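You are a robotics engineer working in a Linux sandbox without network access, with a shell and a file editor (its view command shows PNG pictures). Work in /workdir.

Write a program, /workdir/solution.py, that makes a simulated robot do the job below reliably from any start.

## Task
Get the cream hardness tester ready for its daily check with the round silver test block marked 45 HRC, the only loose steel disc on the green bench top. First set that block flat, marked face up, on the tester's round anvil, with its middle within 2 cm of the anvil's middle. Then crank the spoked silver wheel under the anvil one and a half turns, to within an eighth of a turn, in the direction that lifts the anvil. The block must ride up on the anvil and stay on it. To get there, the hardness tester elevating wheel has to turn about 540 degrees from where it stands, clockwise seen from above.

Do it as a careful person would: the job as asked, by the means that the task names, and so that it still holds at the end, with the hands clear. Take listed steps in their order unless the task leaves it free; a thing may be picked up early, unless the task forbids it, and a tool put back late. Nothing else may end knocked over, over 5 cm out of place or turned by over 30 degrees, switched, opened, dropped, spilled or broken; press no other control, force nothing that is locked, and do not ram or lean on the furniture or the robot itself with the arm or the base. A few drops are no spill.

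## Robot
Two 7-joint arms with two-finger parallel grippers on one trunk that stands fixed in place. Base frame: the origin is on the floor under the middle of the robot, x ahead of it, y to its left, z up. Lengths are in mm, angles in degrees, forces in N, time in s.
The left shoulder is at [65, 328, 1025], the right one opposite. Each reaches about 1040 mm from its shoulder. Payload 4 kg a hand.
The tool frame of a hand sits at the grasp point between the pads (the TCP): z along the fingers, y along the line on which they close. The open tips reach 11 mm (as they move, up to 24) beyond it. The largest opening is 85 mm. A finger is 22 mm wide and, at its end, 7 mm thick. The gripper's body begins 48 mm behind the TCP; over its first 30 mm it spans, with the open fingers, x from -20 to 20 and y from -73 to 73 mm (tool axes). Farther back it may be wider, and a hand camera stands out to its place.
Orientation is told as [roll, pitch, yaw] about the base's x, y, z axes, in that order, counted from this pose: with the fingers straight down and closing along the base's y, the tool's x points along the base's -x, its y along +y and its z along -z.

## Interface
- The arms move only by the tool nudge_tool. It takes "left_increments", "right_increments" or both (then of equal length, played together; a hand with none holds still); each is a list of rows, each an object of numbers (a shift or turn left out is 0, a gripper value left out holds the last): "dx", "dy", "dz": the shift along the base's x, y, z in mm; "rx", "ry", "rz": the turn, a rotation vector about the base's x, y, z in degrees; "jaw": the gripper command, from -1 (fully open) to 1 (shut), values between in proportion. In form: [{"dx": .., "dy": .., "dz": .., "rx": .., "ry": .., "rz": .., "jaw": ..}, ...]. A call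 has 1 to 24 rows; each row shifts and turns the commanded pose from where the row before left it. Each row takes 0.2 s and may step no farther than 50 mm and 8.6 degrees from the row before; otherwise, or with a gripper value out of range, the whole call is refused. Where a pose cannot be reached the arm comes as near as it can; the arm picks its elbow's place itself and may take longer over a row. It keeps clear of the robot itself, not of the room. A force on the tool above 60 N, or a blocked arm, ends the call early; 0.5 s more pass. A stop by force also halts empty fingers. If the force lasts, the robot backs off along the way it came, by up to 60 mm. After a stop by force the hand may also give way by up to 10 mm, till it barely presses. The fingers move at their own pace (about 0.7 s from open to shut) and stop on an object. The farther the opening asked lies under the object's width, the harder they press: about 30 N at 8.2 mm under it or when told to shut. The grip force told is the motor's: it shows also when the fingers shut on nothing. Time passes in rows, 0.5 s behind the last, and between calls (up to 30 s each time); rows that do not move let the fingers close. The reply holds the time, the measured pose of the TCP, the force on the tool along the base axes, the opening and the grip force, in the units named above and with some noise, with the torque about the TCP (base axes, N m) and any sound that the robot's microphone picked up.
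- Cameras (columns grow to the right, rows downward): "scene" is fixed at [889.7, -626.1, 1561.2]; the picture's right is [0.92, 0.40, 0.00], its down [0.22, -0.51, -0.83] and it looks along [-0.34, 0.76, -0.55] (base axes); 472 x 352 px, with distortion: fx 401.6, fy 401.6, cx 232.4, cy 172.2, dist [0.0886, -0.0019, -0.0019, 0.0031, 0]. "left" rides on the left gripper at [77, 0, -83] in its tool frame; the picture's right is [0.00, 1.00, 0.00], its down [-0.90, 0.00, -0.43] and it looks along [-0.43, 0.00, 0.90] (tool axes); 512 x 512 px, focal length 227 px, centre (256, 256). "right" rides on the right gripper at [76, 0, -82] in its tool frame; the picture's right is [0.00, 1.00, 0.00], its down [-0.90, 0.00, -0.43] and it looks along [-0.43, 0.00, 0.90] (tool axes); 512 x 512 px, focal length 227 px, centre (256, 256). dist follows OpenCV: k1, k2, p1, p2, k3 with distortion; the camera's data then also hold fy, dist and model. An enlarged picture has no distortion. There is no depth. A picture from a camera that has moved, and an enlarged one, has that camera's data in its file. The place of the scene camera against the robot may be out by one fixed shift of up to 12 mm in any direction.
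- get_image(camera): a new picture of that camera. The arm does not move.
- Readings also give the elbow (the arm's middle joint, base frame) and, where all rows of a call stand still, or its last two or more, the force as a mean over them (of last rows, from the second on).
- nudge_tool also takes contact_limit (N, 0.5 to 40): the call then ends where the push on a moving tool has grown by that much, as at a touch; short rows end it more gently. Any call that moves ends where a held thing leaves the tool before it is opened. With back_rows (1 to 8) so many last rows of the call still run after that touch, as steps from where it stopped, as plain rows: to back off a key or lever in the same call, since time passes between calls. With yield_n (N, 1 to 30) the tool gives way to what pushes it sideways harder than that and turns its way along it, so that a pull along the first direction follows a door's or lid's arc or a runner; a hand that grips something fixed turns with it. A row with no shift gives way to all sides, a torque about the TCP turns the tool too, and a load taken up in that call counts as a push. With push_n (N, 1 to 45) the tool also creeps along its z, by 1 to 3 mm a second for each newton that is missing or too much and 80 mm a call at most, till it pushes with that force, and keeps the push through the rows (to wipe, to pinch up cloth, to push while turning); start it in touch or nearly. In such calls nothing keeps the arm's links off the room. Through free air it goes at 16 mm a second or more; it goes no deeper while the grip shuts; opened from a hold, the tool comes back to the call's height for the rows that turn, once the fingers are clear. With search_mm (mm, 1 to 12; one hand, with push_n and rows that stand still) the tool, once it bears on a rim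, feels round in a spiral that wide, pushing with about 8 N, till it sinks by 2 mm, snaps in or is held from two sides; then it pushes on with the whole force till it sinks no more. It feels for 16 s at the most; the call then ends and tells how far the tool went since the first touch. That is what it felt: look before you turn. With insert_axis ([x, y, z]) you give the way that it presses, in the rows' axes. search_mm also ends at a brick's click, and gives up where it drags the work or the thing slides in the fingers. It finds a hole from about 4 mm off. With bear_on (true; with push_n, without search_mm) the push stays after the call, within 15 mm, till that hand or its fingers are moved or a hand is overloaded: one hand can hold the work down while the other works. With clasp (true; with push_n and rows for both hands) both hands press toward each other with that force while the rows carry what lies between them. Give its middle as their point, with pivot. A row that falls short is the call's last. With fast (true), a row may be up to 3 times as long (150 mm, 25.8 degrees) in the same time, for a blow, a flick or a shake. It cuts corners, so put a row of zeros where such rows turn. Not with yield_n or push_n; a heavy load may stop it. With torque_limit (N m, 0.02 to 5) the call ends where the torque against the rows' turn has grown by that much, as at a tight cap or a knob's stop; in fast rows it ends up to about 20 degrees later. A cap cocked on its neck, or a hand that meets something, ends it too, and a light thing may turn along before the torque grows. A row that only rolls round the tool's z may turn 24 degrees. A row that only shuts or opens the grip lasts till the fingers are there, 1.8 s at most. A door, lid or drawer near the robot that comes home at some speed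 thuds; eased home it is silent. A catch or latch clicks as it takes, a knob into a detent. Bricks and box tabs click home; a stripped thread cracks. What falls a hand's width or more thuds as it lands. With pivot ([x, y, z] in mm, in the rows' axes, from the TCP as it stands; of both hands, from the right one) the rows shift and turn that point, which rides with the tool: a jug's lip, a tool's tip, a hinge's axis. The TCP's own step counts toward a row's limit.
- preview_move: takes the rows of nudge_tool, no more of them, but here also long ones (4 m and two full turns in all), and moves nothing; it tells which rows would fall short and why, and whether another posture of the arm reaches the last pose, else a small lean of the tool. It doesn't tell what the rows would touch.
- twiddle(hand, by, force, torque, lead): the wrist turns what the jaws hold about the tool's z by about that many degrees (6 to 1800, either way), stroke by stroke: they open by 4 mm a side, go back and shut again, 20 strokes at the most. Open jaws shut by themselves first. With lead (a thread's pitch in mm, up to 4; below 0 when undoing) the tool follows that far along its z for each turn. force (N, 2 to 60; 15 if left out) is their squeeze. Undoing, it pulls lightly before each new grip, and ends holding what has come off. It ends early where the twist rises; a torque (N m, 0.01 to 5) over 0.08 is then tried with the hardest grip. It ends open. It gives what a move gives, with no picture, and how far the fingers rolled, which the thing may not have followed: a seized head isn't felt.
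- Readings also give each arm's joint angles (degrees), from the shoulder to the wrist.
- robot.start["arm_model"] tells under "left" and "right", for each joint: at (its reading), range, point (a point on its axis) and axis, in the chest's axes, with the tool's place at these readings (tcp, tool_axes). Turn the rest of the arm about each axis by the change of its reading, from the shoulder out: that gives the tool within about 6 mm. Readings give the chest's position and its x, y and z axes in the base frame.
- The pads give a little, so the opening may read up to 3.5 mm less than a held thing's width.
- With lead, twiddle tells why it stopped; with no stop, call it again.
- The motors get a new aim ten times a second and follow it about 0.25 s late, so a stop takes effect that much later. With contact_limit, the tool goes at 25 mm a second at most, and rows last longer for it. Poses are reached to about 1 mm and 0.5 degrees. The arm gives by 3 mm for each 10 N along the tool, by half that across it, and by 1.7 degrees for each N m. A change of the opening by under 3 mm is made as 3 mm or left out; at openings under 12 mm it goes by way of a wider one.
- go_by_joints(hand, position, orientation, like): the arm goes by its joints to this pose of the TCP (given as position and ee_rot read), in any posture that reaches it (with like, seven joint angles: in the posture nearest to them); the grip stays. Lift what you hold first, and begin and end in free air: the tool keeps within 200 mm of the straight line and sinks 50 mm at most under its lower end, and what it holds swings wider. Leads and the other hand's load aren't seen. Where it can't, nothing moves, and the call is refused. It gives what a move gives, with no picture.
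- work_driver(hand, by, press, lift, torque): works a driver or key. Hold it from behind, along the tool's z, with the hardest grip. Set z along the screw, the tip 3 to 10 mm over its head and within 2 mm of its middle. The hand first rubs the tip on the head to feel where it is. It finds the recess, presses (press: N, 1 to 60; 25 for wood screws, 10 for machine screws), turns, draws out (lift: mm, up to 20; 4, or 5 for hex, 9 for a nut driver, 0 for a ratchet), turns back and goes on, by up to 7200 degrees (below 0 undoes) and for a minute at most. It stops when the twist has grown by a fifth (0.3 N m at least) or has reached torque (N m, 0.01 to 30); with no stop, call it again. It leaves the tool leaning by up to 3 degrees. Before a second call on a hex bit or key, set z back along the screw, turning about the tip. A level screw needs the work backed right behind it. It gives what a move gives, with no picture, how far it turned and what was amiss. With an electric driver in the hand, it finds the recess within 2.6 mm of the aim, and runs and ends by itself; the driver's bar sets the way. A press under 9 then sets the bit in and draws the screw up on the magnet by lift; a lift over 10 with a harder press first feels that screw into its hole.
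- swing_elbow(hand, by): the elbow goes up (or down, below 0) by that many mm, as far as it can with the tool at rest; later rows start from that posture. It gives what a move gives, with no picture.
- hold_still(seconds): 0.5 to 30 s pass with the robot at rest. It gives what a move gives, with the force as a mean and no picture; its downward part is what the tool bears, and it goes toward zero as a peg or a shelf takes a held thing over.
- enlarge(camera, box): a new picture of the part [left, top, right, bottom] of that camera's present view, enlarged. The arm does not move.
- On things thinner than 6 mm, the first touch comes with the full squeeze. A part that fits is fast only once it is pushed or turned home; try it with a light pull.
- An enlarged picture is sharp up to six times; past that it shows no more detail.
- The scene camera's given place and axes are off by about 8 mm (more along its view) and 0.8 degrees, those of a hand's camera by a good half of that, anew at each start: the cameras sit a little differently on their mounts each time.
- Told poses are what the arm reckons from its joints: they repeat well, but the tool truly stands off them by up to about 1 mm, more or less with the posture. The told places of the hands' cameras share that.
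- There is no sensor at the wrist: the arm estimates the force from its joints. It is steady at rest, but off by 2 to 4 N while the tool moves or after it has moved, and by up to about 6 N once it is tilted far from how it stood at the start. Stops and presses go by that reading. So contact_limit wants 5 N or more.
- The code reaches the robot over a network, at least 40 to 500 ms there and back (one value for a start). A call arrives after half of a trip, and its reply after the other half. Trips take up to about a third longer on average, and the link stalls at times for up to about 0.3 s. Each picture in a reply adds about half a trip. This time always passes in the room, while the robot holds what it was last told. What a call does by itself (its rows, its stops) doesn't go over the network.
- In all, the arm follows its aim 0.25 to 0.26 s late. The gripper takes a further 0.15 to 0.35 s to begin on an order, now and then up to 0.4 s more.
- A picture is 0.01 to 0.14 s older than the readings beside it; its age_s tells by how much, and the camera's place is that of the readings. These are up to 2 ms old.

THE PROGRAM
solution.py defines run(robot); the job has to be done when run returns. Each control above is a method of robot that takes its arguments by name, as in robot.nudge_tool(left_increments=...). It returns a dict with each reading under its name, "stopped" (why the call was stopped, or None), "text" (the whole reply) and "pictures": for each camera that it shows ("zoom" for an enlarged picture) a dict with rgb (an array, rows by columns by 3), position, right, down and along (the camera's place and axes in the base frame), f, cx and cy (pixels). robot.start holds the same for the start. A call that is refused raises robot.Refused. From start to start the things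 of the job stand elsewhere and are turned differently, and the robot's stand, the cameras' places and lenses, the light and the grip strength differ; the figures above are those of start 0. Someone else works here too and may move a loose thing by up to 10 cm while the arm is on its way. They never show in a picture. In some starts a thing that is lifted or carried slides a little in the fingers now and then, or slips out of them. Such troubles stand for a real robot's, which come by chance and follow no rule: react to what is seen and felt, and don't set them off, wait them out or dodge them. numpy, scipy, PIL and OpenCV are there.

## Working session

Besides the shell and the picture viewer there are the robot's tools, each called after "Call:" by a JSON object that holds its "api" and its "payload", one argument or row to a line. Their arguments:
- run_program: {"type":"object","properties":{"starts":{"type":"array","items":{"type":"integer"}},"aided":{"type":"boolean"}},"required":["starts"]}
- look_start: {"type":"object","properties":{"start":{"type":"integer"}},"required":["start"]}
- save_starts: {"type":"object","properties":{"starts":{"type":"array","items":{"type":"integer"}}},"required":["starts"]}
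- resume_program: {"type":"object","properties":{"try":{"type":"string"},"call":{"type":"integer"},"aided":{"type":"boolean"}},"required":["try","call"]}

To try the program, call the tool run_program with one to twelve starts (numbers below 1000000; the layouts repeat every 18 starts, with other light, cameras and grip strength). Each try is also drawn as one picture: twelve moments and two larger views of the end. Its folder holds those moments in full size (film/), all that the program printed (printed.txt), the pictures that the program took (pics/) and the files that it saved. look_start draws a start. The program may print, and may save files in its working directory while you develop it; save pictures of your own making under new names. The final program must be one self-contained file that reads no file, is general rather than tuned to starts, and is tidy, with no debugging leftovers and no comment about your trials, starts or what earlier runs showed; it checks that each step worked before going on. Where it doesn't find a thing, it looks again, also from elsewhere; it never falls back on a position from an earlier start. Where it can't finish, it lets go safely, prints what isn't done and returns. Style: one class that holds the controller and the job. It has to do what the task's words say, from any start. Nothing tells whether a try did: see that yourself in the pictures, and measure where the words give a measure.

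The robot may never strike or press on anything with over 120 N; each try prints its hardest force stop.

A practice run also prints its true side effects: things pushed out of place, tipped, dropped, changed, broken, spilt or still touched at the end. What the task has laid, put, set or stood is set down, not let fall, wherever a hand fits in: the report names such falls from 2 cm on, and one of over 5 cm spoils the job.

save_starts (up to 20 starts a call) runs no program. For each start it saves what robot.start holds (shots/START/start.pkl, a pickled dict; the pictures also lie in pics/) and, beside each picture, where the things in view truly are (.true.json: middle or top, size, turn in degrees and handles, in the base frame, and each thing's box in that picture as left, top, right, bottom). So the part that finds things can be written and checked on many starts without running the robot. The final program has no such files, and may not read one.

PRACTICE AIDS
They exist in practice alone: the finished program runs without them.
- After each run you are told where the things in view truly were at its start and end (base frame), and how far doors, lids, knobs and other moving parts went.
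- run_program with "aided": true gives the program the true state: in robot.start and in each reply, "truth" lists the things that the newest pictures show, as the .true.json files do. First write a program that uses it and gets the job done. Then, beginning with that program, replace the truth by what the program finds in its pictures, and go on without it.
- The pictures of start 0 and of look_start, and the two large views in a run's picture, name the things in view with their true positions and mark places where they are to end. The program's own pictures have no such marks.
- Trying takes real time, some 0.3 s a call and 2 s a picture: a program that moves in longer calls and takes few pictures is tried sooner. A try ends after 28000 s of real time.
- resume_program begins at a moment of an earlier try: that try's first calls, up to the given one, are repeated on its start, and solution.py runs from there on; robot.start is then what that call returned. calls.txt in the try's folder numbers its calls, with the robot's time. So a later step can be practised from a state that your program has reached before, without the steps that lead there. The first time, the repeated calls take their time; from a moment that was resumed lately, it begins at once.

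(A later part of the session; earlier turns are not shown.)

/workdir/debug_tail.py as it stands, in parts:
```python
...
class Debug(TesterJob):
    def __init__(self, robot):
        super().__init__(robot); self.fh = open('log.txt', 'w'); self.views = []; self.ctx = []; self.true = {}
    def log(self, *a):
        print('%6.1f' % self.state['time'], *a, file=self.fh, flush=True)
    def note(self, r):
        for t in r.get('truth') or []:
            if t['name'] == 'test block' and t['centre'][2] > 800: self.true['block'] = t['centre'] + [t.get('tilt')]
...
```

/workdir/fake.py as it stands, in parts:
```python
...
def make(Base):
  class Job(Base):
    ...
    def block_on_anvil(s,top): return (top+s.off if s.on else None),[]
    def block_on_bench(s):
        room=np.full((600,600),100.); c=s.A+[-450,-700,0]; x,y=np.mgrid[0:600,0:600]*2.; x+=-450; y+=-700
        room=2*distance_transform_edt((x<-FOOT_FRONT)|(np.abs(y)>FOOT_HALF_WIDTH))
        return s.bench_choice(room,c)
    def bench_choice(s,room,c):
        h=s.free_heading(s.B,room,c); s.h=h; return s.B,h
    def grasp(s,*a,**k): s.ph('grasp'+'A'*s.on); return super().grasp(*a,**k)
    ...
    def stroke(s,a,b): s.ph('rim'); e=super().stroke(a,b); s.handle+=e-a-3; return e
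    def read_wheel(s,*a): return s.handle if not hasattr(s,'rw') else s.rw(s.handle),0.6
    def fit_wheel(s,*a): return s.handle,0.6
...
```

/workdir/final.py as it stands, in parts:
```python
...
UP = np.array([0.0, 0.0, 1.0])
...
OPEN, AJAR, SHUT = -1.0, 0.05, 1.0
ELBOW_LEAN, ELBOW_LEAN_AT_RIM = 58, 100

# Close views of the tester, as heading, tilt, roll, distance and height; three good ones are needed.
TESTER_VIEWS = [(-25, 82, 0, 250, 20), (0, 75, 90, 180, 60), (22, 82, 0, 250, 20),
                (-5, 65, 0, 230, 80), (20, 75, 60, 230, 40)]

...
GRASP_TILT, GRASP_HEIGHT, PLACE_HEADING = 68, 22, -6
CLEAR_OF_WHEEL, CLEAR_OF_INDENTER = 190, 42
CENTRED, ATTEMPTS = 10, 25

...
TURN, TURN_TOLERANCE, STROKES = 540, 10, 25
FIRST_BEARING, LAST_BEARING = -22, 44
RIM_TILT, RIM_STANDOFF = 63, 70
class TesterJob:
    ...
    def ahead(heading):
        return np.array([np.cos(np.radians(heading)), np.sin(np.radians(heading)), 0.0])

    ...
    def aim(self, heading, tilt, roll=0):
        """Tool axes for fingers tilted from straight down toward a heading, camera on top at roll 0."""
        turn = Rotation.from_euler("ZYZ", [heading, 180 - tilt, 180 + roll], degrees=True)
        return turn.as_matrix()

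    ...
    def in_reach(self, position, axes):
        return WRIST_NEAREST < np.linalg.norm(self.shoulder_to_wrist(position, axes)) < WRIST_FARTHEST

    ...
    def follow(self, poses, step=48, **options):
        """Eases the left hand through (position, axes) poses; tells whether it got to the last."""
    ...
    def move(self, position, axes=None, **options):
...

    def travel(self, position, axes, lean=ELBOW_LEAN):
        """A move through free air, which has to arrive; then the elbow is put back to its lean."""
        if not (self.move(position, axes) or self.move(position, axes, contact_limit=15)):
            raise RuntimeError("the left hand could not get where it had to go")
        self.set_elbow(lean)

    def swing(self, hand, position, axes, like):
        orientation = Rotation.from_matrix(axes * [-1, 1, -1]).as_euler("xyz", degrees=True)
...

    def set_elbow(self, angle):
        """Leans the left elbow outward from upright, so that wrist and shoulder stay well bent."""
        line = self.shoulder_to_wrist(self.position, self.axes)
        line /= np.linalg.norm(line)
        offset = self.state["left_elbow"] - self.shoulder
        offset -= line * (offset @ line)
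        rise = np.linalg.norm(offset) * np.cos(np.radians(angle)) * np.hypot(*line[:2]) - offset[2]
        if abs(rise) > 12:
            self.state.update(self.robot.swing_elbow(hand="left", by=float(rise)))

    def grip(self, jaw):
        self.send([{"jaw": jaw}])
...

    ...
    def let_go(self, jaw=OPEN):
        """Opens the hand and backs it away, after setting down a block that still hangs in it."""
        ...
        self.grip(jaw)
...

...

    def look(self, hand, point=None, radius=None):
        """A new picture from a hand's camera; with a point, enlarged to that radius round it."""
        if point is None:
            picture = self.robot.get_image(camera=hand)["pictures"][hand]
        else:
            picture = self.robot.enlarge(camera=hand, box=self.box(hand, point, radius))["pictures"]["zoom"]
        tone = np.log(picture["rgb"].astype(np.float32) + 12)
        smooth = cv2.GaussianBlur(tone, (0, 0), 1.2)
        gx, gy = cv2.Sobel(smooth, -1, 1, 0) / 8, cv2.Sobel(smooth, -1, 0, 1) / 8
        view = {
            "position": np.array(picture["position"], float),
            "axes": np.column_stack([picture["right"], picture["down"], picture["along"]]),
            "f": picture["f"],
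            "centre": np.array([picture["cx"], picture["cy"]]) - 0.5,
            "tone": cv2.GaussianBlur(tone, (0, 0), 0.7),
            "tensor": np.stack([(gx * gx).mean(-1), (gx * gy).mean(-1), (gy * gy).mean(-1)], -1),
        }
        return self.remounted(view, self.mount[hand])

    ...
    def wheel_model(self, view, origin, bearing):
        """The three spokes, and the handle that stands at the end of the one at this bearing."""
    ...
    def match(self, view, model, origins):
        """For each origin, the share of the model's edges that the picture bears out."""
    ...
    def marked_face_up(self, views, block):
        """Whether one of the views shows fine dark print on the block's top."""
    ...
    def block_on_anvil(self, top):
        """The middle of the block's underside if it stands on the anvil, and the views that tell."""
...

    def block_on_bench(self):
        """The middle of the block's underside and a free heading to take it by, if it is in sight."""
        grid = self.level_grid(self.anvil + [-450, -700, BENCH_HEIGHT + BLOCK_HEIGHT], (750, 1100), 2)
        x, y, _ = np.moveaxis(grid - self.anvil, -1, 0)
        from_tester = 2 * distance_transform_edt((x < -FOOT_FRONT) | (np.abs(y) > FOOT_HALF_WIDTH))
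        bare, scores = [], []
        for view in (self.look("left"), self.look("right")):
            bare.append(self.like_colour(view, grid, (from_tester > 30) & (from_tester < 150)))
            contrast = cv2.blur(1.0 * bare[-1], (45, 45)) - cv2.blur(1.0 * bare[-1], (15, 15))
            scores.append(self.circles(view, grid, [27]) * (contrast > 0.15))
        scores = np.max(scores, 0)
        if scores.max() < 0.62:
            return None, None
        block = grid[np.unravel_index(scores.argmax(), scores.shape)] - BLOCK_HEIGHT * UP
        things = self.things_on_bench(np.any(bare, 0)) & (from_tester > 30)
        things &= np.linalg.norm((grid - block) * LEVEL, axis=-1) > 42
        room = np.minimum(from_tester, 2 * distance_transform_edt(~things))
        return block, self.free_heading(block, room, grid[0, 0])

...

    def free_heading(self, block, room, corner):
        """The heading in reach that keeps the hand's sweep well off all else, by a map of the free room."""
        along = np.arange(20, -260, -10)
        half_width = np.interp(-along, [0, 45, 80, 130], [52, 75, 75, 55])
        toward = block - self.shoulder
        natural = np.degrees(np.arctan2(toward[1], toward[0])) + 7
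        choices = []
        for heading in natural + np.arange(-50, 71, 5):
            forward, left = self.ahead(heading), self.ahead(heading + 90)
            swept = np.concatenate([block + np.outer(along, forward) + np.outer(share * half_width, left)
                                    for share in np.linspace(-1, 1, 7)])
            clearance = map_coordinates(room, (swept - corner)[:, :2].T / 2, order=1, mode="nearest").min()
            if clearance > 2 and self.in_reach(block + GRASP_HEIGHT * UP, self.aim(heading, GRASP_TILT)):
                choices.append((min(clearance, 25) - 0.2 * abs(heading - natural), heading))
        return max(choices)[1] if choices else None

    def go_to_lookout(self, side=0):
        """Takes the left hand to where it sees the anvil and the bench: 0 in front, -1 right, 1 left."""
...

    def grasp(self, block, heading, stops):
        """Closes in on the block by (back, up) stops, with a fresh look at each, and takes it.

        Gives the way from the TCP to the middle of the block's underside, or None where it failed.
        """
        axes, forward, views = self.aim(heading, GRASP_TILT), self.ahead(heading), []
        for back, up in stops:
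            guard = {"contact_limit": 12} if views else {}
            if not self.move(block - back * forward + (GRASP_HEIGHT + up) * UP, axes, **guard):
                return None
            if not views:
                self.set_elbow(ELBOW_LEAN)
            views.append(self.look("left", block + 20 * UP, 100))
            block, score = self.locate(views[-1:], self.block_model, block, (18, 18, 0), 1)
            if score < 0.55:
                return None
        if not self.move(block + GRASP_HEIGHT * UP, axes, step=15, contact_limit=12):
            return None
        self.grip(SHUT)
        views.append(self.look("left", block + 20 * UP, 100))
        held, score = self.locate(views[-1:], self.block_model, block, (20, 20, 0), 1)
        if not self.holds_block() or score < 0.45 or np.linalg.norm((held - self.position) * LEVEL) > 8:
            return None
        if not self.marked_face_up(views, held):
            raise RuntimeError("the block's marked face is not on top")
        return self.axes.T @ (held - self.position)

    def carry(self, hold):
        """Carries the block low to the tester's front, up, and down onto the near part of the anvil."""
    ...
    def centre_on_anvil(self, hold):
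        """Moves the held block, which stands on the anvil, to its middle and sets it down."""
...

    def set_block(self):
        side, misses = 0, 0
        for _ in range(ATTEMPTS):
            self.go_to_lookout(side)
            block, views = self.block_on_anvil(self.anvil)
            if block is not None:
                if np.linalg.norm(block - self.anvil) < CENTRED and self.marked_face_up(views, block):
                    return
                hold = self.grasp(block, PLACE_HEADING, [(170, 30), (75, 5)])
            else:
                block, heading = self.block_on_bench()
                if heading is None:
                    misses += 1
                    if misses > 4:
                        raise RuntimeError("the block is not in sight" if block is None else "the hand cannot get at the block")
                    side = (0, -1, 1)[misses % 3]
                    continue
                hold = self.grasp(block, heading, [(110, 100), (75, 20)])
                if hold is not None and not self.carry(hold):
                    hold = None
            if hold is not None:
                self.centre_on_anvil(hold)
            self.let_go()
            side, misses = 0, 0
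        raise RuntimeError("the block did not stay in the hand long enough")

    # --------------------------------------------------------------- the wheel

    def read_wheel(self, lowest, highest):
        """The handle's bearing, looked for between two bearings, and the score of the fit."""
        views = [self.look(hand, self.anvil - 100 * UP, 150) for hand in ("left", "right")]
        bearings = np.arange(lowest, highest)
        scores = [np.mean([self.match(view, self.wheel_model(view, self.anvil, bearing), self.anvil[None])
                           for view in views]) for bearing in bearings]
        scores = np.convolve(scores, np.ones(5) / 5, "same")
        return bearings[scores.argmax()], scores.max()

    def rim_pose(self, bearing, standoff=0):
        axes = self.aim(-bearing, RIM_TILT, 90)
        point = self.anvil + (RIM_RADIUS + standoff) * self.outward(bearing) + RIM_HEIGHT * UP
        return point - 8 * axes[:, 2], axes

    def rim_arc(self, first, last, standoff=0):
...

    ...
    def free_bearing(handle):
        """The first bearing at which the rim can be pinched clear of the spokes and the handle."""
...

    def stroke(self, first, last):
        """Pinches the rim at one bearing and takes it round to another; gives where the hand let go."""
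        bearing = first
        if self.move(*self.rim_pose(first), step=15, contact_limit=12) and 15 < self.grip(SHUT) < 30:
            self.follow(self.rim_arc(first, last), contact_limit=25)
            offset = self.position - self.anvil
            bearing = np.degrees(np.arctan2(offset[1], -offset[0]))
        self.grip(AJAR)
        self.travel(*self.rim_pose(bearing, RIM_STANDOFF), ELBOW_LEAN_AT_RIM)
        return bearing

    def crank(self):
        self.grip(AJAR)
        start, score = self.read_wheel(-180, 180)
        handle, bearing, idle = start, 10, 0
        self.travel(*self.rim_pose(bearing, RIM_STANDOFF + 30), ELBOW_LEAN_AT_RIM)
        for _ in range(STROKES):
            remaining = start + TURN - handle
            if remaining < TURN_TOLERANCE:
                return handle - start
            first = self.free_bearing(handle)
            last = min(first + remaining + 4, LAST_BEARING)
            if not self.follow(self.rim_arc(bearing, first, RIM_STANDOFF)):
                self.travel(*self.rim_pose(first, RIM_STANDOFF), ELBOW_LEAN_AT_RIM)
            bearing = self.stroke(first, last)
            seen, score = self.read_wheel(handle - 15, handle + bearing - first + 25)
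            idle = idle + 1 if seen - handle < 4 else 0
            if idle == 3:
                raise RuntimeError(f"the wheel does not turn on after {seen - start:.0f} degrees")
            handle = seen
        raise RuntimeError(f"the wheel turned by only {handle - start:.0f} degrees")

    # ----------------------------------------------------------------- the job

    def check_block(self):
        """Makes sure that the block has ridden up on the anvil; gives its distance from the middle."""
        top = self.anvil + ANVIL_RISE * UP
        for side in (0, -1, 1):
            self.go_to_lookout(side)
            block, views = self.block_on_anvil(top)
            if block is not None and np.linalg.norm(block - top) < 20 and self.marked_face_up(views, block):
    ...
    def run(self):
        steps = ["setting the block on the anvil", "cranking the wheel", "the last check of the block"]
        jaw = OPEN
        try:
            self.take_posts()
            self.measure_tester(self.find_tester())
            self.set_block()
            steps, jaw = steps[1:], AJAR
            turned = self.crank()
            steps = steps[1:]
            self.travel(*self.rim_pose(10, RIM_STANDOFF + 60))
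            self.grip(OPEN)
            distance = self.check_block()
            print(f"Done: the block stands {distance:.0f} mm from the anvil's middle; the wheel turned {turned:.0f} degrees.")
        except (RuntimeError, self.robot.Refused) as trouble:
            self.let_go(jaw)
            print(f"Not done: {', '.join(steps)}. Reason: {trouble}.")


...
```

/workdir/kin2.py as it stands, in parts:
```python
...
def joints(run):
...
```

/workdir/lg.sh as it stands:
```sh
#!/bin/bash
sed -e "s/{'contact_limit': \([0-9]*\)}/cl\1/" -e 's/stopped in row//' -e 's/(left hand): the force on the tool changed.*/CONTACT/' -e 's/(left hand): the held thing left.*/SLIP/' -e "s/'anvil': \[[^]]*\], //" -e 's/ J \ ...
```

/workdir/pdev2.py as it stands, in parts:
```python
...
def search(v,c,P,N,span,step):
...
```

```bash
cd /workdir && python3 - <<'E'
s=open('/workdir/final.py').read()
def rep(a,b):
    global s
    assert s.count(a)==1,(a,s.count(a)); s=s.replace(a,b)
rep('''TESTER_VIEWS = [(-25, 82, 0, 250, 20), (0, 75, 90, 180, 60), (22, 82, 0, 250, 20),
                (-5, 65, 0, 230, 80), (20, 75, 60, 230, 40)]''','''TESTER_VIEWS = [(0, 75, 90, 180, 60), (-22, 82, 0, 240, 20), (20, 82, 0, 240, 20),
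                (-5, 65, 0, 230, 80), (10, 75, 60, 230, 40)]''')
rep('= 58, 100','= 58, 98')
rep('FIRST_BEARING, LAST_BEARING = -22, 44','FIRST_BEARING, MIDDLE_BEARING, LAST_BEARING = -18, 10, 45')
rep('''    def travel(self, position, axes, lean=ELBOW_LEAN):
        """A move through free air, which has to arrive; then the elbow is put back to its lean."""
        if not (self.move(position, axes) or self.move(position, axes, contact_limit=15)):
            raise RuntimeError("the left hand could not get where it had to go")
        self.set_elbow(lean)
''','''    def travel(self, position, axes, lean=ELBOW_LEAN):
        """A move through free air, which has to arrive; then the elbow is given its lean, if any."""
        if not (self.move(position, axes) or self.move(position, axes, contact_limit=15)):
            raise RuntimeError("the left hand could not get where it had to go")
        if lean:
            self.set_elbow(lean)
''')
rep('''            if clearance > 2 and self.in_reach(block + GRASP_HEIGHT * UP, self.aim(heading, GRASP_TILT)):
''','''            if clearance > 2 and all(self.in_reach(*self.grasp_pose(block, heading, *stop)) for stop in BENCH_STOPS + [(0, 0)]):
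''')
rep('''CLEAR_OF_WHEEL, CLEAR''','''BENCH_STOPS, ANVIL_STOPS = [(110, 100), (75, 20)], [(170, 30), (75, 5)]
CLEAR_OF_WHEEL, CLEAR''')
rep('''    def grasp(self, block, heading, stops):''','''    def grasp_pose(self, block, heading, back=0, up=0):
        return block - back * self.ahead(heading) + (GRASP_HEIGHT + up) * UP, self.aim(heading, GRASP_TILT)

    def grasp(self, block, heading, stops):''')
rep('''        axes, forward, views = self.aim(heading, GRASP_TILT), self.ahead(heading), []
        for back, up in stops:
            guard = {"contact_limit": 12} if views else {}
            if not self.move(block - back * forward + (GRASP_HEIGHT + up) * UP, axes, **guard):
''','''        views = []
        for stop in stops:
            guard = {"contact_limit": 12} if views else {}
            if not self.move(*self.grasp_pose(block, heading, *stop), **guard):
''')
rep('self.move(block + GRASP_HEIGHT * UP, axes, step=15','self.move(*self.grasp_pose(block, heading), step=15')
a=s.index('    def set_block(self):'); b=s.index('    # --------------------------------------------------------------- the wheel')
s=s[:a]+'''    def set_block(self):
        """Fetches the block from wherever it is seen, till it is seen face up in the anvil's middle."""
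        misses = 0
        for _ in range(ATTEMPTS):
            side = (0, 0, -1, 1)[misses % 4]
            self.go_to_lookout(side)
            block, views = self.block_on_anvil(self.anvil)
            on_anvil, hold = block is not None, None
            if on_anvil:
                near = np.linalg.norm(block - self.anvil) < (NEAR_ENOUGH if misses else CENTRED)
                if near and self.marked_face_up(views, block):
                    return
                heading = PLACE_HEADING
            else:
                block, heading = self.block_on_bench(10 * side)
            if heading is not None:
                hold = self.grasp(block, heading, ANVIL_STOPS if on_anvil else BENCH_STOPS)
                if hold is not None and (on_anvil or self.carry(hold)):
                    self.centre_on_anvil(hold)
                self.let_go()
            misses = misses + 1 if hold is None else 0
            if misses == MISSES:
                raise RuntimeError("the block is not in sight" if block is None else "the hand cannot get at the block")
        raise RuntimeError("the block did not stay in the hand long enough")

'''+s[b:]
rep('CENTRED, ATTEMPTS = 10, 25','CENTRED, NEAR_ENOUGH = 10, 15\nATTEMPTS, MISSES = 25, 8')
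rep('''    def block_on_bench(self):
        """The middle of the block's underside and a free heading to take it by, if it is in sight."""''','''    def block_on_bench(self, veer):
        """The middle of the block's underside and a free heading to take it by, if it is in sight."""''')
rep('self.free_heading(block, room, grid[0, 0])','self.free_heading(block, room, grid[0, 0], veer)')
rep('def free_heading(self, block, room, corner):','def free_heading(self, block, room, corner, veer):')
rep('toward[0])) + 7','toward[0])) + 7 + veer')
a=s.index('    def read_wheel(self'); b=s.index('    def rim_pose(')
s=s[:a]+'''    def fit_wheel(self, bearings):
        """For each of these bearings of the handle, how well new pictures bear it out."""
        views = [self.look(hand, self.anvil - 100 * UP, 150) for hand in ("left", "right")]
        scores = [np.mean([self.match(view, self.wheel_model(view, self.anvil, bearing), self.anvil[None])
                           for view in views]) for bearing in bearings]
        return np.convolve(scores, np.ones(5) / 5, "same")

    def read_wheel(self, lowest, highest, expected=None):
        """The handle's bearing, between two bearings; a weak fit counts only where it is expected."""
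        bearings = np.arange(lowest, highest)
        for further_back in (0, 60, 120):
            if further_back:
                self.travel(*self.rim_pose(MIDDLE_BEARING, RIM_STANDOFF + further_back), lean=None)
            scores = self.fit_wheel(bearings)
            seen = bearings[scores.argmax()]
            if scores.max() > (0.25 if expected is None or abs(seen - expected) < 12 else 0.4):
                return seen
        raise RuntimeError("the wheel's spokes cannot be made out")

'''+s[b:]
rep('self.travel(*self.rim_pose(bearing, RIM_STANDOFF), ELBOW_LEAN_AT_RIM)','self.travel(*self.rim_pose(bearing, RIM_STANDOFF), lean=None)')
a=s.index('    def crank(self'); b=s.index('    # ----------------------------------------------------------------- the job')
s=s[:a]+'''    def crank(self):
        """Turns the wheel stroke by stroke, reading it after each; gives the angle it has turned by."""
        self.grip(AJAR)
        start = handle = self.read_wheel(-180, 180)
        bearing, idle = MIDDLE_BEARING, 0
        self.travel(*self.rim_pose(bearing, RIM_STANDOFF + 30), ELBOW_LEAN_AT_RIM)
        for _ in range(STROKES):
            remaining = start + TURN - handle
            if remaining < TURN_TOLERANCE:
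                return handle - start
            first = self.free_bearing(handle)
            if not self.follow(self.rim_arc(bearing, first, RIM_STANDOFF)):
                self.travel(*self.rim_pose(first, RIM_STANDOFF), lean=None)
            self.set_elbow(ELBOW_LEAN_AT_RIM)
            bearing = self.stroke(first, min(first + remaining + 4, LAST_BEARING))
            expected = handle + bearing - first
            seen = self.read_wheel(handle - 15, expected + 25, expected)
            idle = idle + 1 if seen - handle < 4 else 0
            if idle == 3:
                raise RuntimeError(f"the wheel does not turn on after {seen - start:.0f} degrees")
            handle = seen
        raise RuntimeError(f"the wheel turned by only {handle - start:.0f} degrees")

'''+s[b:]
rep('self.rim_pose(10, RIM_STANDOFF + 60)','self.rim_pose(MIDDLE_BEARING, RIM_STANDOFF + 60)')
open('/workdir/final.py','w').write(s)

f=open('/workdir/fake.py').read()
f=f.replace("def block_on_bench(s):","def block_on_bench(s,veer):").replace("s.free_heading(s.B,room,c)","s.free_heading(s.B,room,c,0)").replace("return s.handle if not hasattr(s,'rw') else s.rw(s.handle),0.6","return s.handle")
open('/workdir/fake.py','w').write(f)
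d=open('/workdir/debug_tail.py').read()
d=d.replace("    def look(self, hand","""    def set_elbow(self, angle):
        e = list(self.state['left_elbow']); super().set_elbow(angle); s = self.state
        if list(s['left_elbow']) != e: self.log('  send elbow', angle, s['left_position'], 'F', s['left_ft_force'], 'gap', s['left_finger_gap'], s['left_grasp_force'], 'J', np.round(s['left_joint angles']).astype(int).tolist(), 'E', np.round(s['left_elbow']).astype(int).tolist(), (s['stopped'] or '')[:90])
    def fit_wheel(self, b):
        sc = super().fit_wheel(b); self.log('fit_wheel %.2f' % sc.max()); return sc
    def look(self, hand""")
open('/workdir/debug_tail.py','w').write(d)
E
python3 fake.py; cat final.py debug_tail.py > solution.py
```

```text
[('ok', -26, 105), ('ok', -12, 114), ('ok', -29, 115), ('ok', -31, 105), ('ok', -28, 115), ('ok', -23, 116), ('ok', 4, 104), ('ok', -24, 115), ('ok', -22, 116), ('ok', -32, 104), ('ok', -34, 115)]
start     -27..-27    38..38   -117..-117  111..111    93..93     87..87    -90..-90    58..58   sing 47 lim 30 Ey<458 Ez>1359
find      -27..-27    38..38   -117..-117  111..111    93..93     87..87    -90..-90    58..58   sing 47 lim 30 Ey<458 Ez>1359
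cal       -62..31     37..86   -122..-59    68..134    93..166    34..120  -128..-4     39..111  sing 37 lim -3 Ey<665 Ez>1059
look0     -23..28     41..62   -118..-68    70..117    99..135    75..120  -115..-85    58..73   sing 43 lim -3 Ey<452 Ez>1224
grasp     -22..28     41..80   -112..-58    67..132   100..159    43..98   -121..-89    57..69   sing 44 lim 13 Ey<448 Ez>1100
carry     -35..25     37..79    -89..-59    57..129   110..158    42..88   -125..-68    46..61   sing 37 lim 16 Ey<480 Ez>1108
centre    -21..4      49..64    -80..-69    46..90    110..122    45..63    -86..-59    54..68   sing 50 lim 44 Ey<454 Ez>1217
letgo     -26..13     45..74    -84..-63    48..130   111..154    44..83   -122..-62    50..68   sing 47 lim 15 Ey<477 Ez>1149
look1     -30..9      29..69   -113..-65    73..131    93..151    50..96   -122..-79    41..60   sing 32 lim 14 Ey<477 Ez>1178
torim     -45..2      40..91   -113..-64    92..128    99..144    43..105   -98..67     48..106  sing 43 lim 12 Ey<636 Ez>1027
rim       -55..18     74..97   -118..-89    53..123    81..156    39..124   -17..109    79..117  sing 40 lim -7 Ey<679 Ez>982
home      -44..-9     53..93   -114..-75    89..133   105..145    50..111   -25..78     58..110  sing 52 lim 6 Ey<634 Ez>1006
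look1e    -32..4      41..58   -114..-75    95..133    99..136    58..104   -99..-14    58..73   sing 43 lim 12 Ey<520 Ez>1250
graspA    -29..-2     43..61   -101..-78    66..107   105..122    48..88    -94..-66    58..66   sing 44 lim 29 Ey<499 Ez>1234
```

Call:
{"api": "run_program", "payload": {
  "starts": [0,14,15,21],
  "aided": true
}}

```text
start 0: the program ran to its end; ended at 355 s after 162 calls; force stops 0; side effects: none; picture: runs/012_start0/film.png
truly, at the start (base frame, mm): test block middle [739.0, -117.0, 868.0], turned -43.0 degrees; hardness tester anvil top [880.0, 150.0, 1110.0], turned -90.0 degrees; hardness tester elevating wheel middle [875.0, 150.0, 991.0], turned to -0.0 degrees (shut 0.0, open 720.0)
truly, at the end (base frame, mm): test block middle [880.0, 149.0, 1139.0], turned -31.0 degrees; hardness tester anvil top [880.0, 150.0, 1121.0], turned -90.0 degrees; hardness tester elevating wheel middle [886.0, 149.0, 991.0], turned to 544.2 degrees (shut 0.0, open 720.0); hardness tester indenter middle [880.0, 150.0, 1199.0], slid to -0.0 (shut 0.0, open 4.0); hardness tester anvil middle [880.0, 150.0, 1087.0], slid to 10.6 (shut 0.0, open 14.0)
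truly, parts that move: hardness tester elevating wheel turns from 0 (shut) to 720 (open) degrees: -0 at the start, -0 to 544.2 on the way, 544.2 at the end; hardness tester indenter slides from 0 (shut) to 4 (open) mm: -0 at the start, -0 to -0 on the way, -0 at the end; hardness tester anvil slides from 0 (shut) to 14 (open) mm: -0 at the start, -0 to 10.6 on the way, 10.6 at the end; hardness tester load lever turns from 0 (shut) to 70 (open) degrees: -0 at the start, -0 to -0 on the way, -0 at the end; testing bench blocks drawer slides from 0 (shut) to 360 (open) mm: 0 at the start, 0 to 0 on the way, 0 at the end; testing bench anvils drawer slides from 0 (shut) to 360 (open) mm: 0 at the start, 0 to 0 on the way, 0 at the end
Done: the block stands 1 mm from the anvil's middle; the wheel turned 547 degrees.

start 14: the program ran to its end; ended at 383 s after 196 calls; force stops 0; side effects: none; picture: runs/012_start14/film.png
truly, at the start (base frame, mm): test block middle [695.0, -70.0, 868.0], turned -144.0 degrees; hardness tester anvil top [880.0, 100.0, 1110.0], turned -90.0 degrees; hardness tester elevating wheel middle [874.0, 100.0, 991.0], turned to -0.0 degrees (shut 0.0, open 720.0)
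truly, at the end (base frame, mm): test block middle [879.0, 100.0, 1139.0], turned -143.0 degrees; hardness tester anvil top [880.0, 100.0, 1121.0], turned -90.0 degrees; hardness tester elevating wheel middle [886.0, 99.0, 991.0], turned to 544.8 degrees (shut 0.0, open 720.0); hardness tester indenter middle [880.0, 100.0, 1199.0], slid to -0.0 (shut 0.0, open 4.0); hardness tester anvil middle [880.0, 100.0, 1087.0], slid to 10.6 (shut 0.0, open 14.0)
truly, parts that move: hardness tester elevating wheel turns from 0 (shut) to 720 (open) degrees: -0 at the start, -0 to 544.8 on the way, 544.8 at the end; hardness tester indenter slides from 0 (shut) to 4 (open) mm: -0 at the start, -0 to -0 on the way, -0 at the end; hardness tester anvil slides from 0 (shut) to 14 (open) mm: -0 at the start, -0 to 10.6 on the way, 10.6 at the end; hardness tester load lever turns from 0 (shut) to 70 (open) degrees: -0 at the start, -0 to -0 on the way, -0 at the end; testing bench blocks drawer slides from 0 (shut) to 360 (open) mm: 0 at the start, 0 to 0 on the way, 0 at the end; testing bench anvils drawer slides from 0 (shut) to 360 (open) mm: 0 at the start, 0 to 0 on the way, 0 at the end
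Done: the block stands 1 mm from the anvil's middle; the wheel turned 546 degrees.

start 15: the program ran to its end; ended at 322 s after 159 calls; force stops 0; side effects: none; picture: runs/012_start15/film.png
truly, at the start (base frame, mm): test block middle [652.0, -29.0, 868.0], turned -150.0 degrees; hardness tester anvil top [830.0, 150.0, 1110.0], turned -90.0 degrees; hardness tester elevating wheel middle [825.0, 150.0, 991.0], turned to -0.0 degrees (shut 0.0, open 720.0)
truly, at the end (base frame, mm): test block middle [831.0, 149.0, 1139.0], turned -142.0 degrees; hardness tester anvil top [830.0, 150.0, 1121.0], turned -90.0 degrees; hardness tester elevating wheel middle [836.0, 149.0, 991.0], turned to 543.3 degrees (shut 0.0, open 720.0); hardness tester indenter middle [830.0, 150.0, 1199.0], slid to -0.0 (shut 0.0, open 4.0); hardness tester anvil middle [830.0, 150.0, 1087.0], slid to 10.6 (shut 0.0, open 14.0); ground die middle [766.0, -250.0, 868.0], turned -90.0 degrees
truly, parts that move: hardness tester elevating wheel turns from 0 (shut) to 720 (open) degrees: -0 at the start, -0 to 543.3 on the way, 543.3 at the end; hardness tester indenter slides from 0 (shut) to 4 (open) mm: -0 at the start, -0 to -0 on the way, -0 at the end; hardness tester anvil slides from 0 (shut) to 14 (open) mm: -0 at the start, -0 to 10.6 on the way, 10.6 at the end; testing bench blocks drawer slides from 0 (shut) to 360 (open) mm: 0 at the start, 0 to 0 on the way, 0 at the end; testing bench anvils drawer slides from 0 (shut) to 360 (open) mm: 0 at the start, 0 to 0 on the way, 0 at the end; tempering oven heat dial turns from 0 (shut) to 110 (open) degrees: 0 at the start, 0 to 0 on the way, 0 at the end
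Done: the block stands 2 mm from the anvil's middle; the wheel turned 544 degrees.

start 21: the program ran to its end; ended at 332 s after 168 calls; force stops 0; side effects: none; picture: runs/012_start21/film.png
truly, at the start (base frame, mm): test block middle [744.0, -118.0, 868.0], turned 137.0 degrees; hardness tester anvil top [880.0, 150.0, 1110.0], turned -90.0 degrees; hardness tester elevating wheel middle [875.0, 150.0, 991.0], turned to -0.0 degrees (shut 0.0, open 720.0)
truly, at the end (base frame, mm): test block middle [881.0, 152.0, 1138.0], turned 152.0 degrees; hardness tester anvil top [880.0, 150.0, 1120.0], turned -90.0 degrees; hardness tester elevating wheel middle [886.0, 150.0, 991.0], turned to 539.2 degrees (shut 0.0, open 720.0); hardness tester indenter middle [880.0, 150.0, 1199.0], slid to -0.0 (shut 0.0, open 4.0); hardness tester anvil middle [880.0, 150.0, 1087.0], slid to 10.5 (shut 0.0, open 14.0)
truly, parts that move: hardness tester elevating wheel turns from 0 (shut) to 720 (open) degrees: -0 at the start, -0 to 539.7 on the way, 539.2 at the end; hardness tester indenter slides from 0 (shut) to 4 (open) mm: -0 at the start, -0 to -0 on the way, -0 at the end; hardness tester anvil slides from 0 (shut) to 14 (open) mm: -0 at the start, -0 to 10.5 on the way, 10.5 at the end; hardness tester load lever turns from 0 (shut) to 70 (open) degrees: -0 at the start, -0 to -0 on the way, -0 at the end; testing bench blocks drawer slides from 0 (shut) to 360 (open) mm: 0 at the start, 0 to 0 on the way, 0 at the end; testing bench anvils drawer slides from 0 (shut) to 360 (open) mm: 0 at the start, 0 to 0 on the way, 0 at the end; tempering oven heat dial turns from 0 (shut) to 110 (open) degrees: 0 at the start, 0 to 0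 on the way, 0 at the end
Done: the block stands 3 mm from the anvil's middle; the wheel turned 538 degrees.
```

```bash
cd /workdir && cat > post.py <<'E'
import sys,re,glob
from kin2 import *
for run in sorted(glob.glob('runs/%s_*'%sys.argv[1])):
    L=open(run+'/log.txt').read().splitlines(); Q=np.array(joints(run[5:]))
    sing=np.minimum(np.hypot(Q[:,5],abs(Q[:,4])-90),np.hypot(Q[:,1],abs(Q[:,2])-90))
    F=[np.linalg.norm(eval(re.search(r'F (\[[^]]*\])',l).group(1))) for l in L if ' send ' in l]
    stops=[re.search(r'send (\d+) (\{.*?\})',l).group(2)[-3:-1].strip()+('S' if 'left the tool' in l else '') for l in L if 'stopped in' in l]
    fw=[float(l.split()[-1]) for l in L if 'fit_wheel' in l]
    print(run[5:],'sing %.0f'%sing.min(),'J',' '.join('%d..%d'%(a,b) for a,b in zip(Q.min(0),Q.max(0))),'Fmax %.0f'%max(F),'stops',stops,'wheel %.2f..%.2f n=%d'%(min(fw),max(fw),len(fw)) if fw else '','grasps',sum('grasp ->' in l for l in L),'failed',sum('grasp -> None' in l for l in L))
E
python3 post.py 012; ./lg.sh 012_start14 | cut -c1-200 | sed -n 1,135p
```

```text
012_start0 sing 27 J -54..18 30..90 -116..-57 69..124 74..165 27..116 -120..102 Fmax 10 stops ['{S', '6', '6'] wheel 0.44..0.56 n=11 grasps 2 failed 0
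012_start14 sing 25 J -46..26 31..90 -116..-54 66..134 82..161 25..116 -129..93 Fmax 10 stops ['{S', '{S', '{S', '6', '6'] wheel 0.44..0.53 n=11 grasps 4 failed 0
012_start15 sing 18 J -63..48 28..90 -123..8 81..143 -92..164 -118..117 -130..173 Fmax 9 stops ['6', '6'] wheel 0.47..0.54 n=11 grasps 2 failed 1
012_start21 sing 26 J -58..18 28..90 -117..-57 70..126 76..166 26..116 -121..102 Fmax 13 stops ['6', '6'] wheel 0.40..0.55 n=12 grasps 2 failed 1
 21.1 send 1 {} [499.8, 100.1, 1199.7] F [-1.0, -1.9, -0.7] gap 85.2 0.2 
 21.1 find_tester -> [ 872. 94. 1100.] 
 28.6 send 18 {} [692.1, 94.0, 1160.9] F [-3.6, -2.6, -0.1] gap 85.2 0.0 
 29.8 send elbow 58 [691.9, 94.5, 1160.8] F [-1.4, -2.0, -0.6] gap 85.2 0.0 
 29.8 locate -> ([ 884.33 111. 1101.67], 0.63) 
 35.1 send 18 {} [649.6, 183.9, 1120.2] F [-1.4, -3.6, -1.0] gap 85.2 0.0 
 37.8 send elbow 58 [649.7, 184.0, 1120.0] F [-2.4, -1.9, -0.6] gap 85.2 0.1 
 37.8 locate -> ([ 882.33 91. 1097.67], 0.68) 
 41.2 send 9 {} [646.0, 11.9, 1120.1] F [-3.7, -2.4, 0.4] gap 85.2 0.1 
 42.7 send elbow 58 [646.4, 11.6, 1119.8] F [-3.5, -3.1, -0.6] gap 85.2 0.0 
 42.7 locate -> ([ 886.33 95. 1099. ], 0.7) 
 42.7 locate -> ([ 870.73 93.89 1101.33], 0.7) 
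 42.7 measure_tester -> None ('[ 879.07 100.23 1110.33]', '[-4.830e+00 -5.250e+00 -1.126e+01 2.300e-01 -4.100e-01 -1.000e-02]', '[ 1.46 -13.46 -2.71 0. 0. 0. ]', {'block': [695.0, -70.0, 868.0, 0], 'w
 46.5 send 8 {} [549.2, 40.2, 1170.7] F [-0.9, -2.4, -0.4] gap 85.2 0.0 
 47.8 send elbow 58 [549.1, 40.0, 1170.8] F [-2.0, -1.9, -1.1] gap 85.2 0.0 
 47.8 locate -> ([ 840.82 98.48 1110.33], 0.17) 
 47.8 block_on_anvil -> (None, ..) {'block': [695.0, -70.0, 868.0, 0], 'wheel': -0.0} 
 47.8 block_on_bench -> ([693.07 -67.77 850.33], -25.22) {'block': [695.0, -70.0, 868.0, 0], 'wheel': -0.0} 
 52.0 send 7 {} [593.8, -19.8, 973.0] F [-1.4, -0.9, -1.0] gap 85.2 0.0 
 53.2 send elbow 58 [594.6, -19.9, 973.5] F [-1.1, -1.7, -0.8] gap 85.2 0.0 
 53.2 locate -> ([694.57 -69.94 850.33], 0.88) 
 57.7 send 3 cl12 [626.3, -38.3, 891.9] F [-1.5, -1.3, 0.4] gap 85.2 0.1 
 57.7 locate -> ([694.4 -70.11 850.33], 0.88) 
 62.7 send 9 cl12 [694.2, -70.2, 871.3] F [-2.6, -0.8, -1.0] gap 85.2 0.1 
 64.7 send 1 {} [693.7, -70.4, 871.9] F [-2.5, -2.6, -1.0] gap 55.6 44.1 
 64.7 locate -> ([693.57 -69.61 850.33], 0.91) 
 64.7 marked_face_up -> True 
 64.7 grasp -> [-20.19 -0.62 7.59] {'block': [695.0, -71.0, 868.0, 0], 'wheel': -0.0} 
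 66.6 send 12 {} [693.8, -55.6, 917.4] F [-0.9, -3.2, -0.6] gap 15.1 1.7 5 SLIP
 66.6 carry -> False {'block': [695.0, -70.0, 868.0, 0], 'wheel': -0.0} 
 68.5 send 1 {} [693.8, -55.4, 917.8] F [-1.9, -2.5, -1.0] gap 85.2 0.0 
 70.4 send 6 {} [608.9, -17.4, 921.8] F [-1.2, -2.8, -1.1] gap 85.2 0.1 
 71.6 send elbow 58 [608.6, -18.8, 921.3] F [-2.1, -2.4, -0.7] gap 85.2 0.0 
 71.6 let_go -> None 
 74.0 send 9 {} [548.7, 40.8, 1170.2] F [-2.0, -2.9, -0.9] gap 85.2 0.1 
 75.3 send elbow 58 [548.7, 40.4, 1169.8] F [-1.9, -1.8, -0.9] gap 85.2 0.0 
 75.3 locate -> ([ 826.82 55.98 1110.33], 0.17) 
 75.3 block_on_anvil -> (None, ..) {'block': [695.0, -70.0, 868.0, 0], 'wheel': -0.0} 
 75.3 block_on_bench -> ([691.07 -67.77 850.33], -25.3) {'block': [695.0, -70.0, 868.0, 0], 'wheel': -0.0} 
 78.8 send 7 {} [591.7, -20.9, 972.0] F [-1.7, -1.9, -0.3] gap 85.2 0.1 
 80.0 send elbow 58 [591.6, -20.6, 972.5] F [-1.5, -1.7, -1.2] gap 85.2 0.0 
 80.0 locate -> ([694.23 -70.27 850.33], 0.88) 
 84.7 send 3 cl12 [626.3, -37.7, 892.1] F [-1.9, -2.5, -0.9] gap 85.2 0.1 
 84.7 locate -> ([693.73 -70.11 850.33], 0.88) 
 88.9 send 9 cl12 [694.3, -70.7, 872.3] F [-1.6, -2.1, -0.7] gap 85.2 0.0 
 90.9 send 1 {} [694.2, -70.4, 872.6] F [-1.8, -1.9, -0.4] gap 55.6 43.5 
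 90.9 locate -> ([693.57 -69.94 850.33], 0.88) 
 90.9 marked_face_up -> True 
 90.9 grasp -> [-20.96 -0.1 7.55] {'block': [695.0, -70.0, 868.0, 0], 'wheel': -0.0} 
 94.2 send 12 {} [691.6, 117.3, 918.8] F [-2.3, -2.6, 0.2] gap 15.1 2.4 12 SLIP
 94.2 carry -> False {'block': [691.0, 59.0, 868.0, 0], 'wheel': -0.0} 
 96.1 send 1 {} [691.5, 117.5, 918.9] F [-1.7, -3.7, -1.0] gap 85.2 0.1 
 98.0 send 6 {} [599.3, 127.1, 922.6] F [-1.7, -1.6, 0.2] gap 85.2 0.1 
 98.0 let_go -> None 
 100.7 send 9 {} [548.8, 40.2, 1171.4] F [-2.0, -0.8, -0.4] gap 85.2 0.0 
 101.9 send elbow 58 [549.1, 40.6, 1170.6] F [-1.2, -2.1, -1.1] gap 85.2 0.1 
 101.9 locate -> ([ 827.32 55.98 1110.33], 0.17) 
 101.9 block_on_anvil -> (None, ..) {'block': [691.0, 59.0, 868.0, 0], 'wheel': -0.0} 
 101.9 block_on_bench -> ([689.07 56.23 850.33], -16.54) {'block': [691.0, 59.0, 868.0, 0], 'wheel': -0.0} 
 105.5 send 7 {} [582.9, 87.4, 972.0] F [-2.0, -1.8, -0.8] gap 85.2 0.0 
 106.6 send elbow 58 [583.6, 86.7, 972.1] F [-2.0, -2.1, -1.3] gap 85.2 0.0 
 106.6 locate -> ([690.9 59.73 850.33], 0.87) 
 111.1 send 3 cl12 [618.7, 81.9, 892.9] F [-1.8, -1.1, 0.0] gap 85.2 0.0 
 111.1 locate -> ([690.73 59.89 850.33], 0.87) 
 115.4 send 9 cl12 [691.2, 59.6, 872.1] F [-1.8, -2.0, -0.6] gap 85.2 0.1 
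 117.4 send 1 {} [690.9, 59.5, 872.1] F [-2.0, -2.2, -0.9] gap 55.6 44.3 
 117.4 locate -> ([690.57 60.73 850.33], 0.89) 
 117.4 marked_face_up -> True 
 117.4 grasp -> [-20.4 -1.11 7.61] {'block': [691.0, 60.0, 868.0, 0], 'wheel': -0.0} 
 119.8 send 6 {} [690.9, 119.1, 916.6] F [-2.4, -2.4, -0.7] gap 0.0 31.9 6 SLIP
 119.8 carry -> False {'block': [686.0, 65.0, 868.0, 0], 'wheel': -0.0} 
 121.6 send 1 {} [690.9, 119.1, 916.9] F [-2.4, -2.5, -0.7] gap 85.2 0.0 
 123.5 send 6 {} [598.5, 129.4, 920.8] F [-1.8, -2.0, -0.7] gap 85.2 0.0 
 123.5 let_go -> None 
 126.1 send 9 {} [549.0, 39.4, 1170.1] F [-1.5, -1.3, -0.6] gap 85.2 0.1 
 126.1 locate -> ([ 841.32 98.98 1110.33], 0.16) 
 126.1 block_on_anvil -> (None, ..) {'block': [686.0, 65.0, 868.0, 0], 'wheel': -0.0} 
 126.1 block_on_bench -> ([683.07 66.23 850.33], -15.96) {'block': [686.0, 65.0, 868.0, 0], 'wheel': -0.0} 
 129.8 send 7 {} [576.8, 96.4, 972.2] F [-1.5, -1.5, 0.0] gap 85.2 0.0 
 130.9 send elbow 58 [577.0, 96.5, 972.6] F [-1.4, -2.5, -1.0] gap 85.2 0.1 
 130.9 locate -> ([685.9 65.73 850.33], 0.87) 
 135.4 send 3 cl12 [613.9, 86.2, 892.3] F [-2.6, -2.4, 0.4] gap 85.2 0.0 
 135.4 locate -> ([685.73 65.56 850.33], 0.89) 
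 139.7 send 9 cl12 [686.5, 65.9, 871.1] F [-2.2, -1.2, -0.9] gap 85.2 0.0 
 141.7 send 1 {} [686.0, 66.1, 872.7] F [-2.2, -2.2, 0.9] gap 55.6 44.4 
 141.7 locate -> ([685.57 66.73 850.33], 0.9) 
 141.7 marked_face_up -> True 
 141.7 grasp -> [-20.94 -0.5 7.87] {'block': [686.0, 66.0, 868.0, 0], 'wheel': -0.0} 
 143.9 send 6 {} [690.9, 119.6, 916.3] F [-2.0, -3.2, -7.5] gap 55.6 44.1 
 147.9 send 13 {} [837.6, 104.2, 1151.1] F [-2.1, -2.8, -7.8] gap 55.6 44.4 
 151.8 send 19 cl6 [837.5, 104.0, 1133.1] F [-1.8, -2.1, -4.4] gap 55.6 44.1 16 CONTACT
 151.8 carry -> True {'block': [838.0, 104.0, 1128.0, 0], 'wheel': -0.0} 
 154.5 send 3 cl20 [879.5, 99.5, 1137.2] F [-1.9, -2.0, -8.4] gap 55.6 43.9 
 157.0 send 14 cl6 [879.2, 99.7, 1132.8] F [-1.6, -2.1, -4.0] gap 55.6 44.3 9 CONTACT
 159.1 send 1 {} [880.0, 100.1, 1131.6] F [-2.3, -2.3, -0.7] gap 85.2 0.0 
 159.1 centre_on_anvil -> None 
 159.9 send 1 {} [879.9, 100.1, 1131.8] F [-2.0, -2.2, -0.6] gap 85.2 0.0 
 161.8 send 6 {} [787.4, 109.2, 1136.0] F [-1.3, -2.9, -0.9] gap 85.2 0.1 
 161.8 let_go -> None 
 164.3 send 9 {} [549.1, 39.6, 1170.7] F [-1.0, -1.3, -1.1] gap 85.2 0.1 
 165.8 send elbow 58 [549.0, 39.7, 1170.3] F [-2.8, -2.6, -0.9] gap 85.2 0.2 
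 165.8 locate -> ([ 878.82 100.48 1110.33], 0.74) 
 165.8 block_on_anvil -> ([ 878.82 100.48 1110.33], ..) {'block': [879.0, 100.0, 1128.0, 0], 'wheel': -0.0} 
 165.8 marked_face_up -> True 
 165.8 set_block -> None 
 168.0 send 1 {} [548.9, 39.7, 1170.5] F [-2.8, -2.7, -0.8] gap 40.4 0.1 
 168.0 fit_wheel 0.51
 168.0 read_wheel -> 0 {'block': [879.0, 100.0, 1128.0, 0], 'wheel': -0.0} 
 173.0 send 18 {} [677.3, 136.0, 993.7] F [-2.4, -1.5, -0.7] gap 40.4 0.0 
 175.2 send elbow 98 [677.1, 135.7, 993.8] F [-1.4, -1.8, -0.5] gap 40.4 0.0 
 177.1 send 6 {} [723.9, 182.8, 994.2] F [-0.7, -1.4, -1.4] gap 40.4 0.1 
 178.2 send elbow 98 [724.1, 183.1, 994.4] F [-1.4, -1.0, -0.2] gap 40.4 0.1 
 181.9 send 8 cl12 [787.2, 149.2, 993.8] F [-1.5, -0.9, -0.8] gap 40.4 0.0 
 183.3 send 1 {} [788.0, 149.0, 996.3] F [0.3, -2.6, 0.0] gap 22.3 44.7 
 185.3 send 5 cl25 [805.6, 173.0, 996.0] F [5.0, -4.9, 4.5] gap 22.8 45.2 
 187.0 send 1 {} [805.8, 173.2, 996.1] F [-1.6, -2.0, -1.5] gap 40.4 0.0 
 188.4 send 3 {} [752.4, 225.5, 989.5] F [-0.4, -1.5, -1.6] gap 40.4 0.0 
 188.4 stroke -> 44.73 
 188.4 fit_wheel 0.51
 188.4 read_wheel -> 18.0 {'block': [879.0, 100.0, 1128.0, 0], 'wheel': 16.8} 
 193.0 send 16 {} [712.1, 46.1, 993.9] F [-2.6, -2.1, -0.6] gap 40.4 0.0 
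 194.6 send elbow 98 [711.9, 45.7, 994.0] F [-2.6, -1.9, -0.1] gap 40.4 0.0 
 198.3 send 8 cl12 [779.7, 68.1, 993.6] F [-2.9, -3.0, 0.1] gap 40.4 0.0 
 199.8 send 1 {} [780.1, 67.8, 996.0] F [0.2, -2.3, 1.4] gap 23.6 44.8 
 205.1 send 16 cl25 [799.2, 167.2, 995.9] F [-7.1, -6.0, 2.4] gap 22.1 44.9 
 206.4 send 1 {} [804.3, 174.4, 992.1] F [-0.6, -0.3, -0.9] gap 40.4 0.1 
 207.8 send 3 {} [745.1, 213.0, 993.9] F [-0.4, -0.4, -1.3] gap 40.4 0.1 
 207.8 stroke -> 39.98 
 207.8 fit_wheel 0.50
 207.8 read_wheel -> 75.0 {'block': [879.0, 100.0, 1129.0, 0], 'wheel': 73.8} 
 212.3 send 15 {} [711.9, 46.1, 994.0] F [-2.0, -2.2, -0.6] gap 40.4 0.0 
 214.1 send elbow 98 [712.2, 45.8, 993.8] F [-2.4, -2.6, -0.6] gap 40.4 0.0 
 217.9 send 8 cl12 [778.7, 67.6, 994.4] F [-2.6, -2.7, -0.2] gap 40.4 0.0 
 219.4 send 1 {} [779.0, 67.8, 994.7] F [-1.1, -2.2, 1.9] gap 24.0 44.7 
 224.7 send 16 cl25 [803.9, 173.0, 994.5] F [0.0, -3.2, 1.8] gap 24.0 44.9 
```

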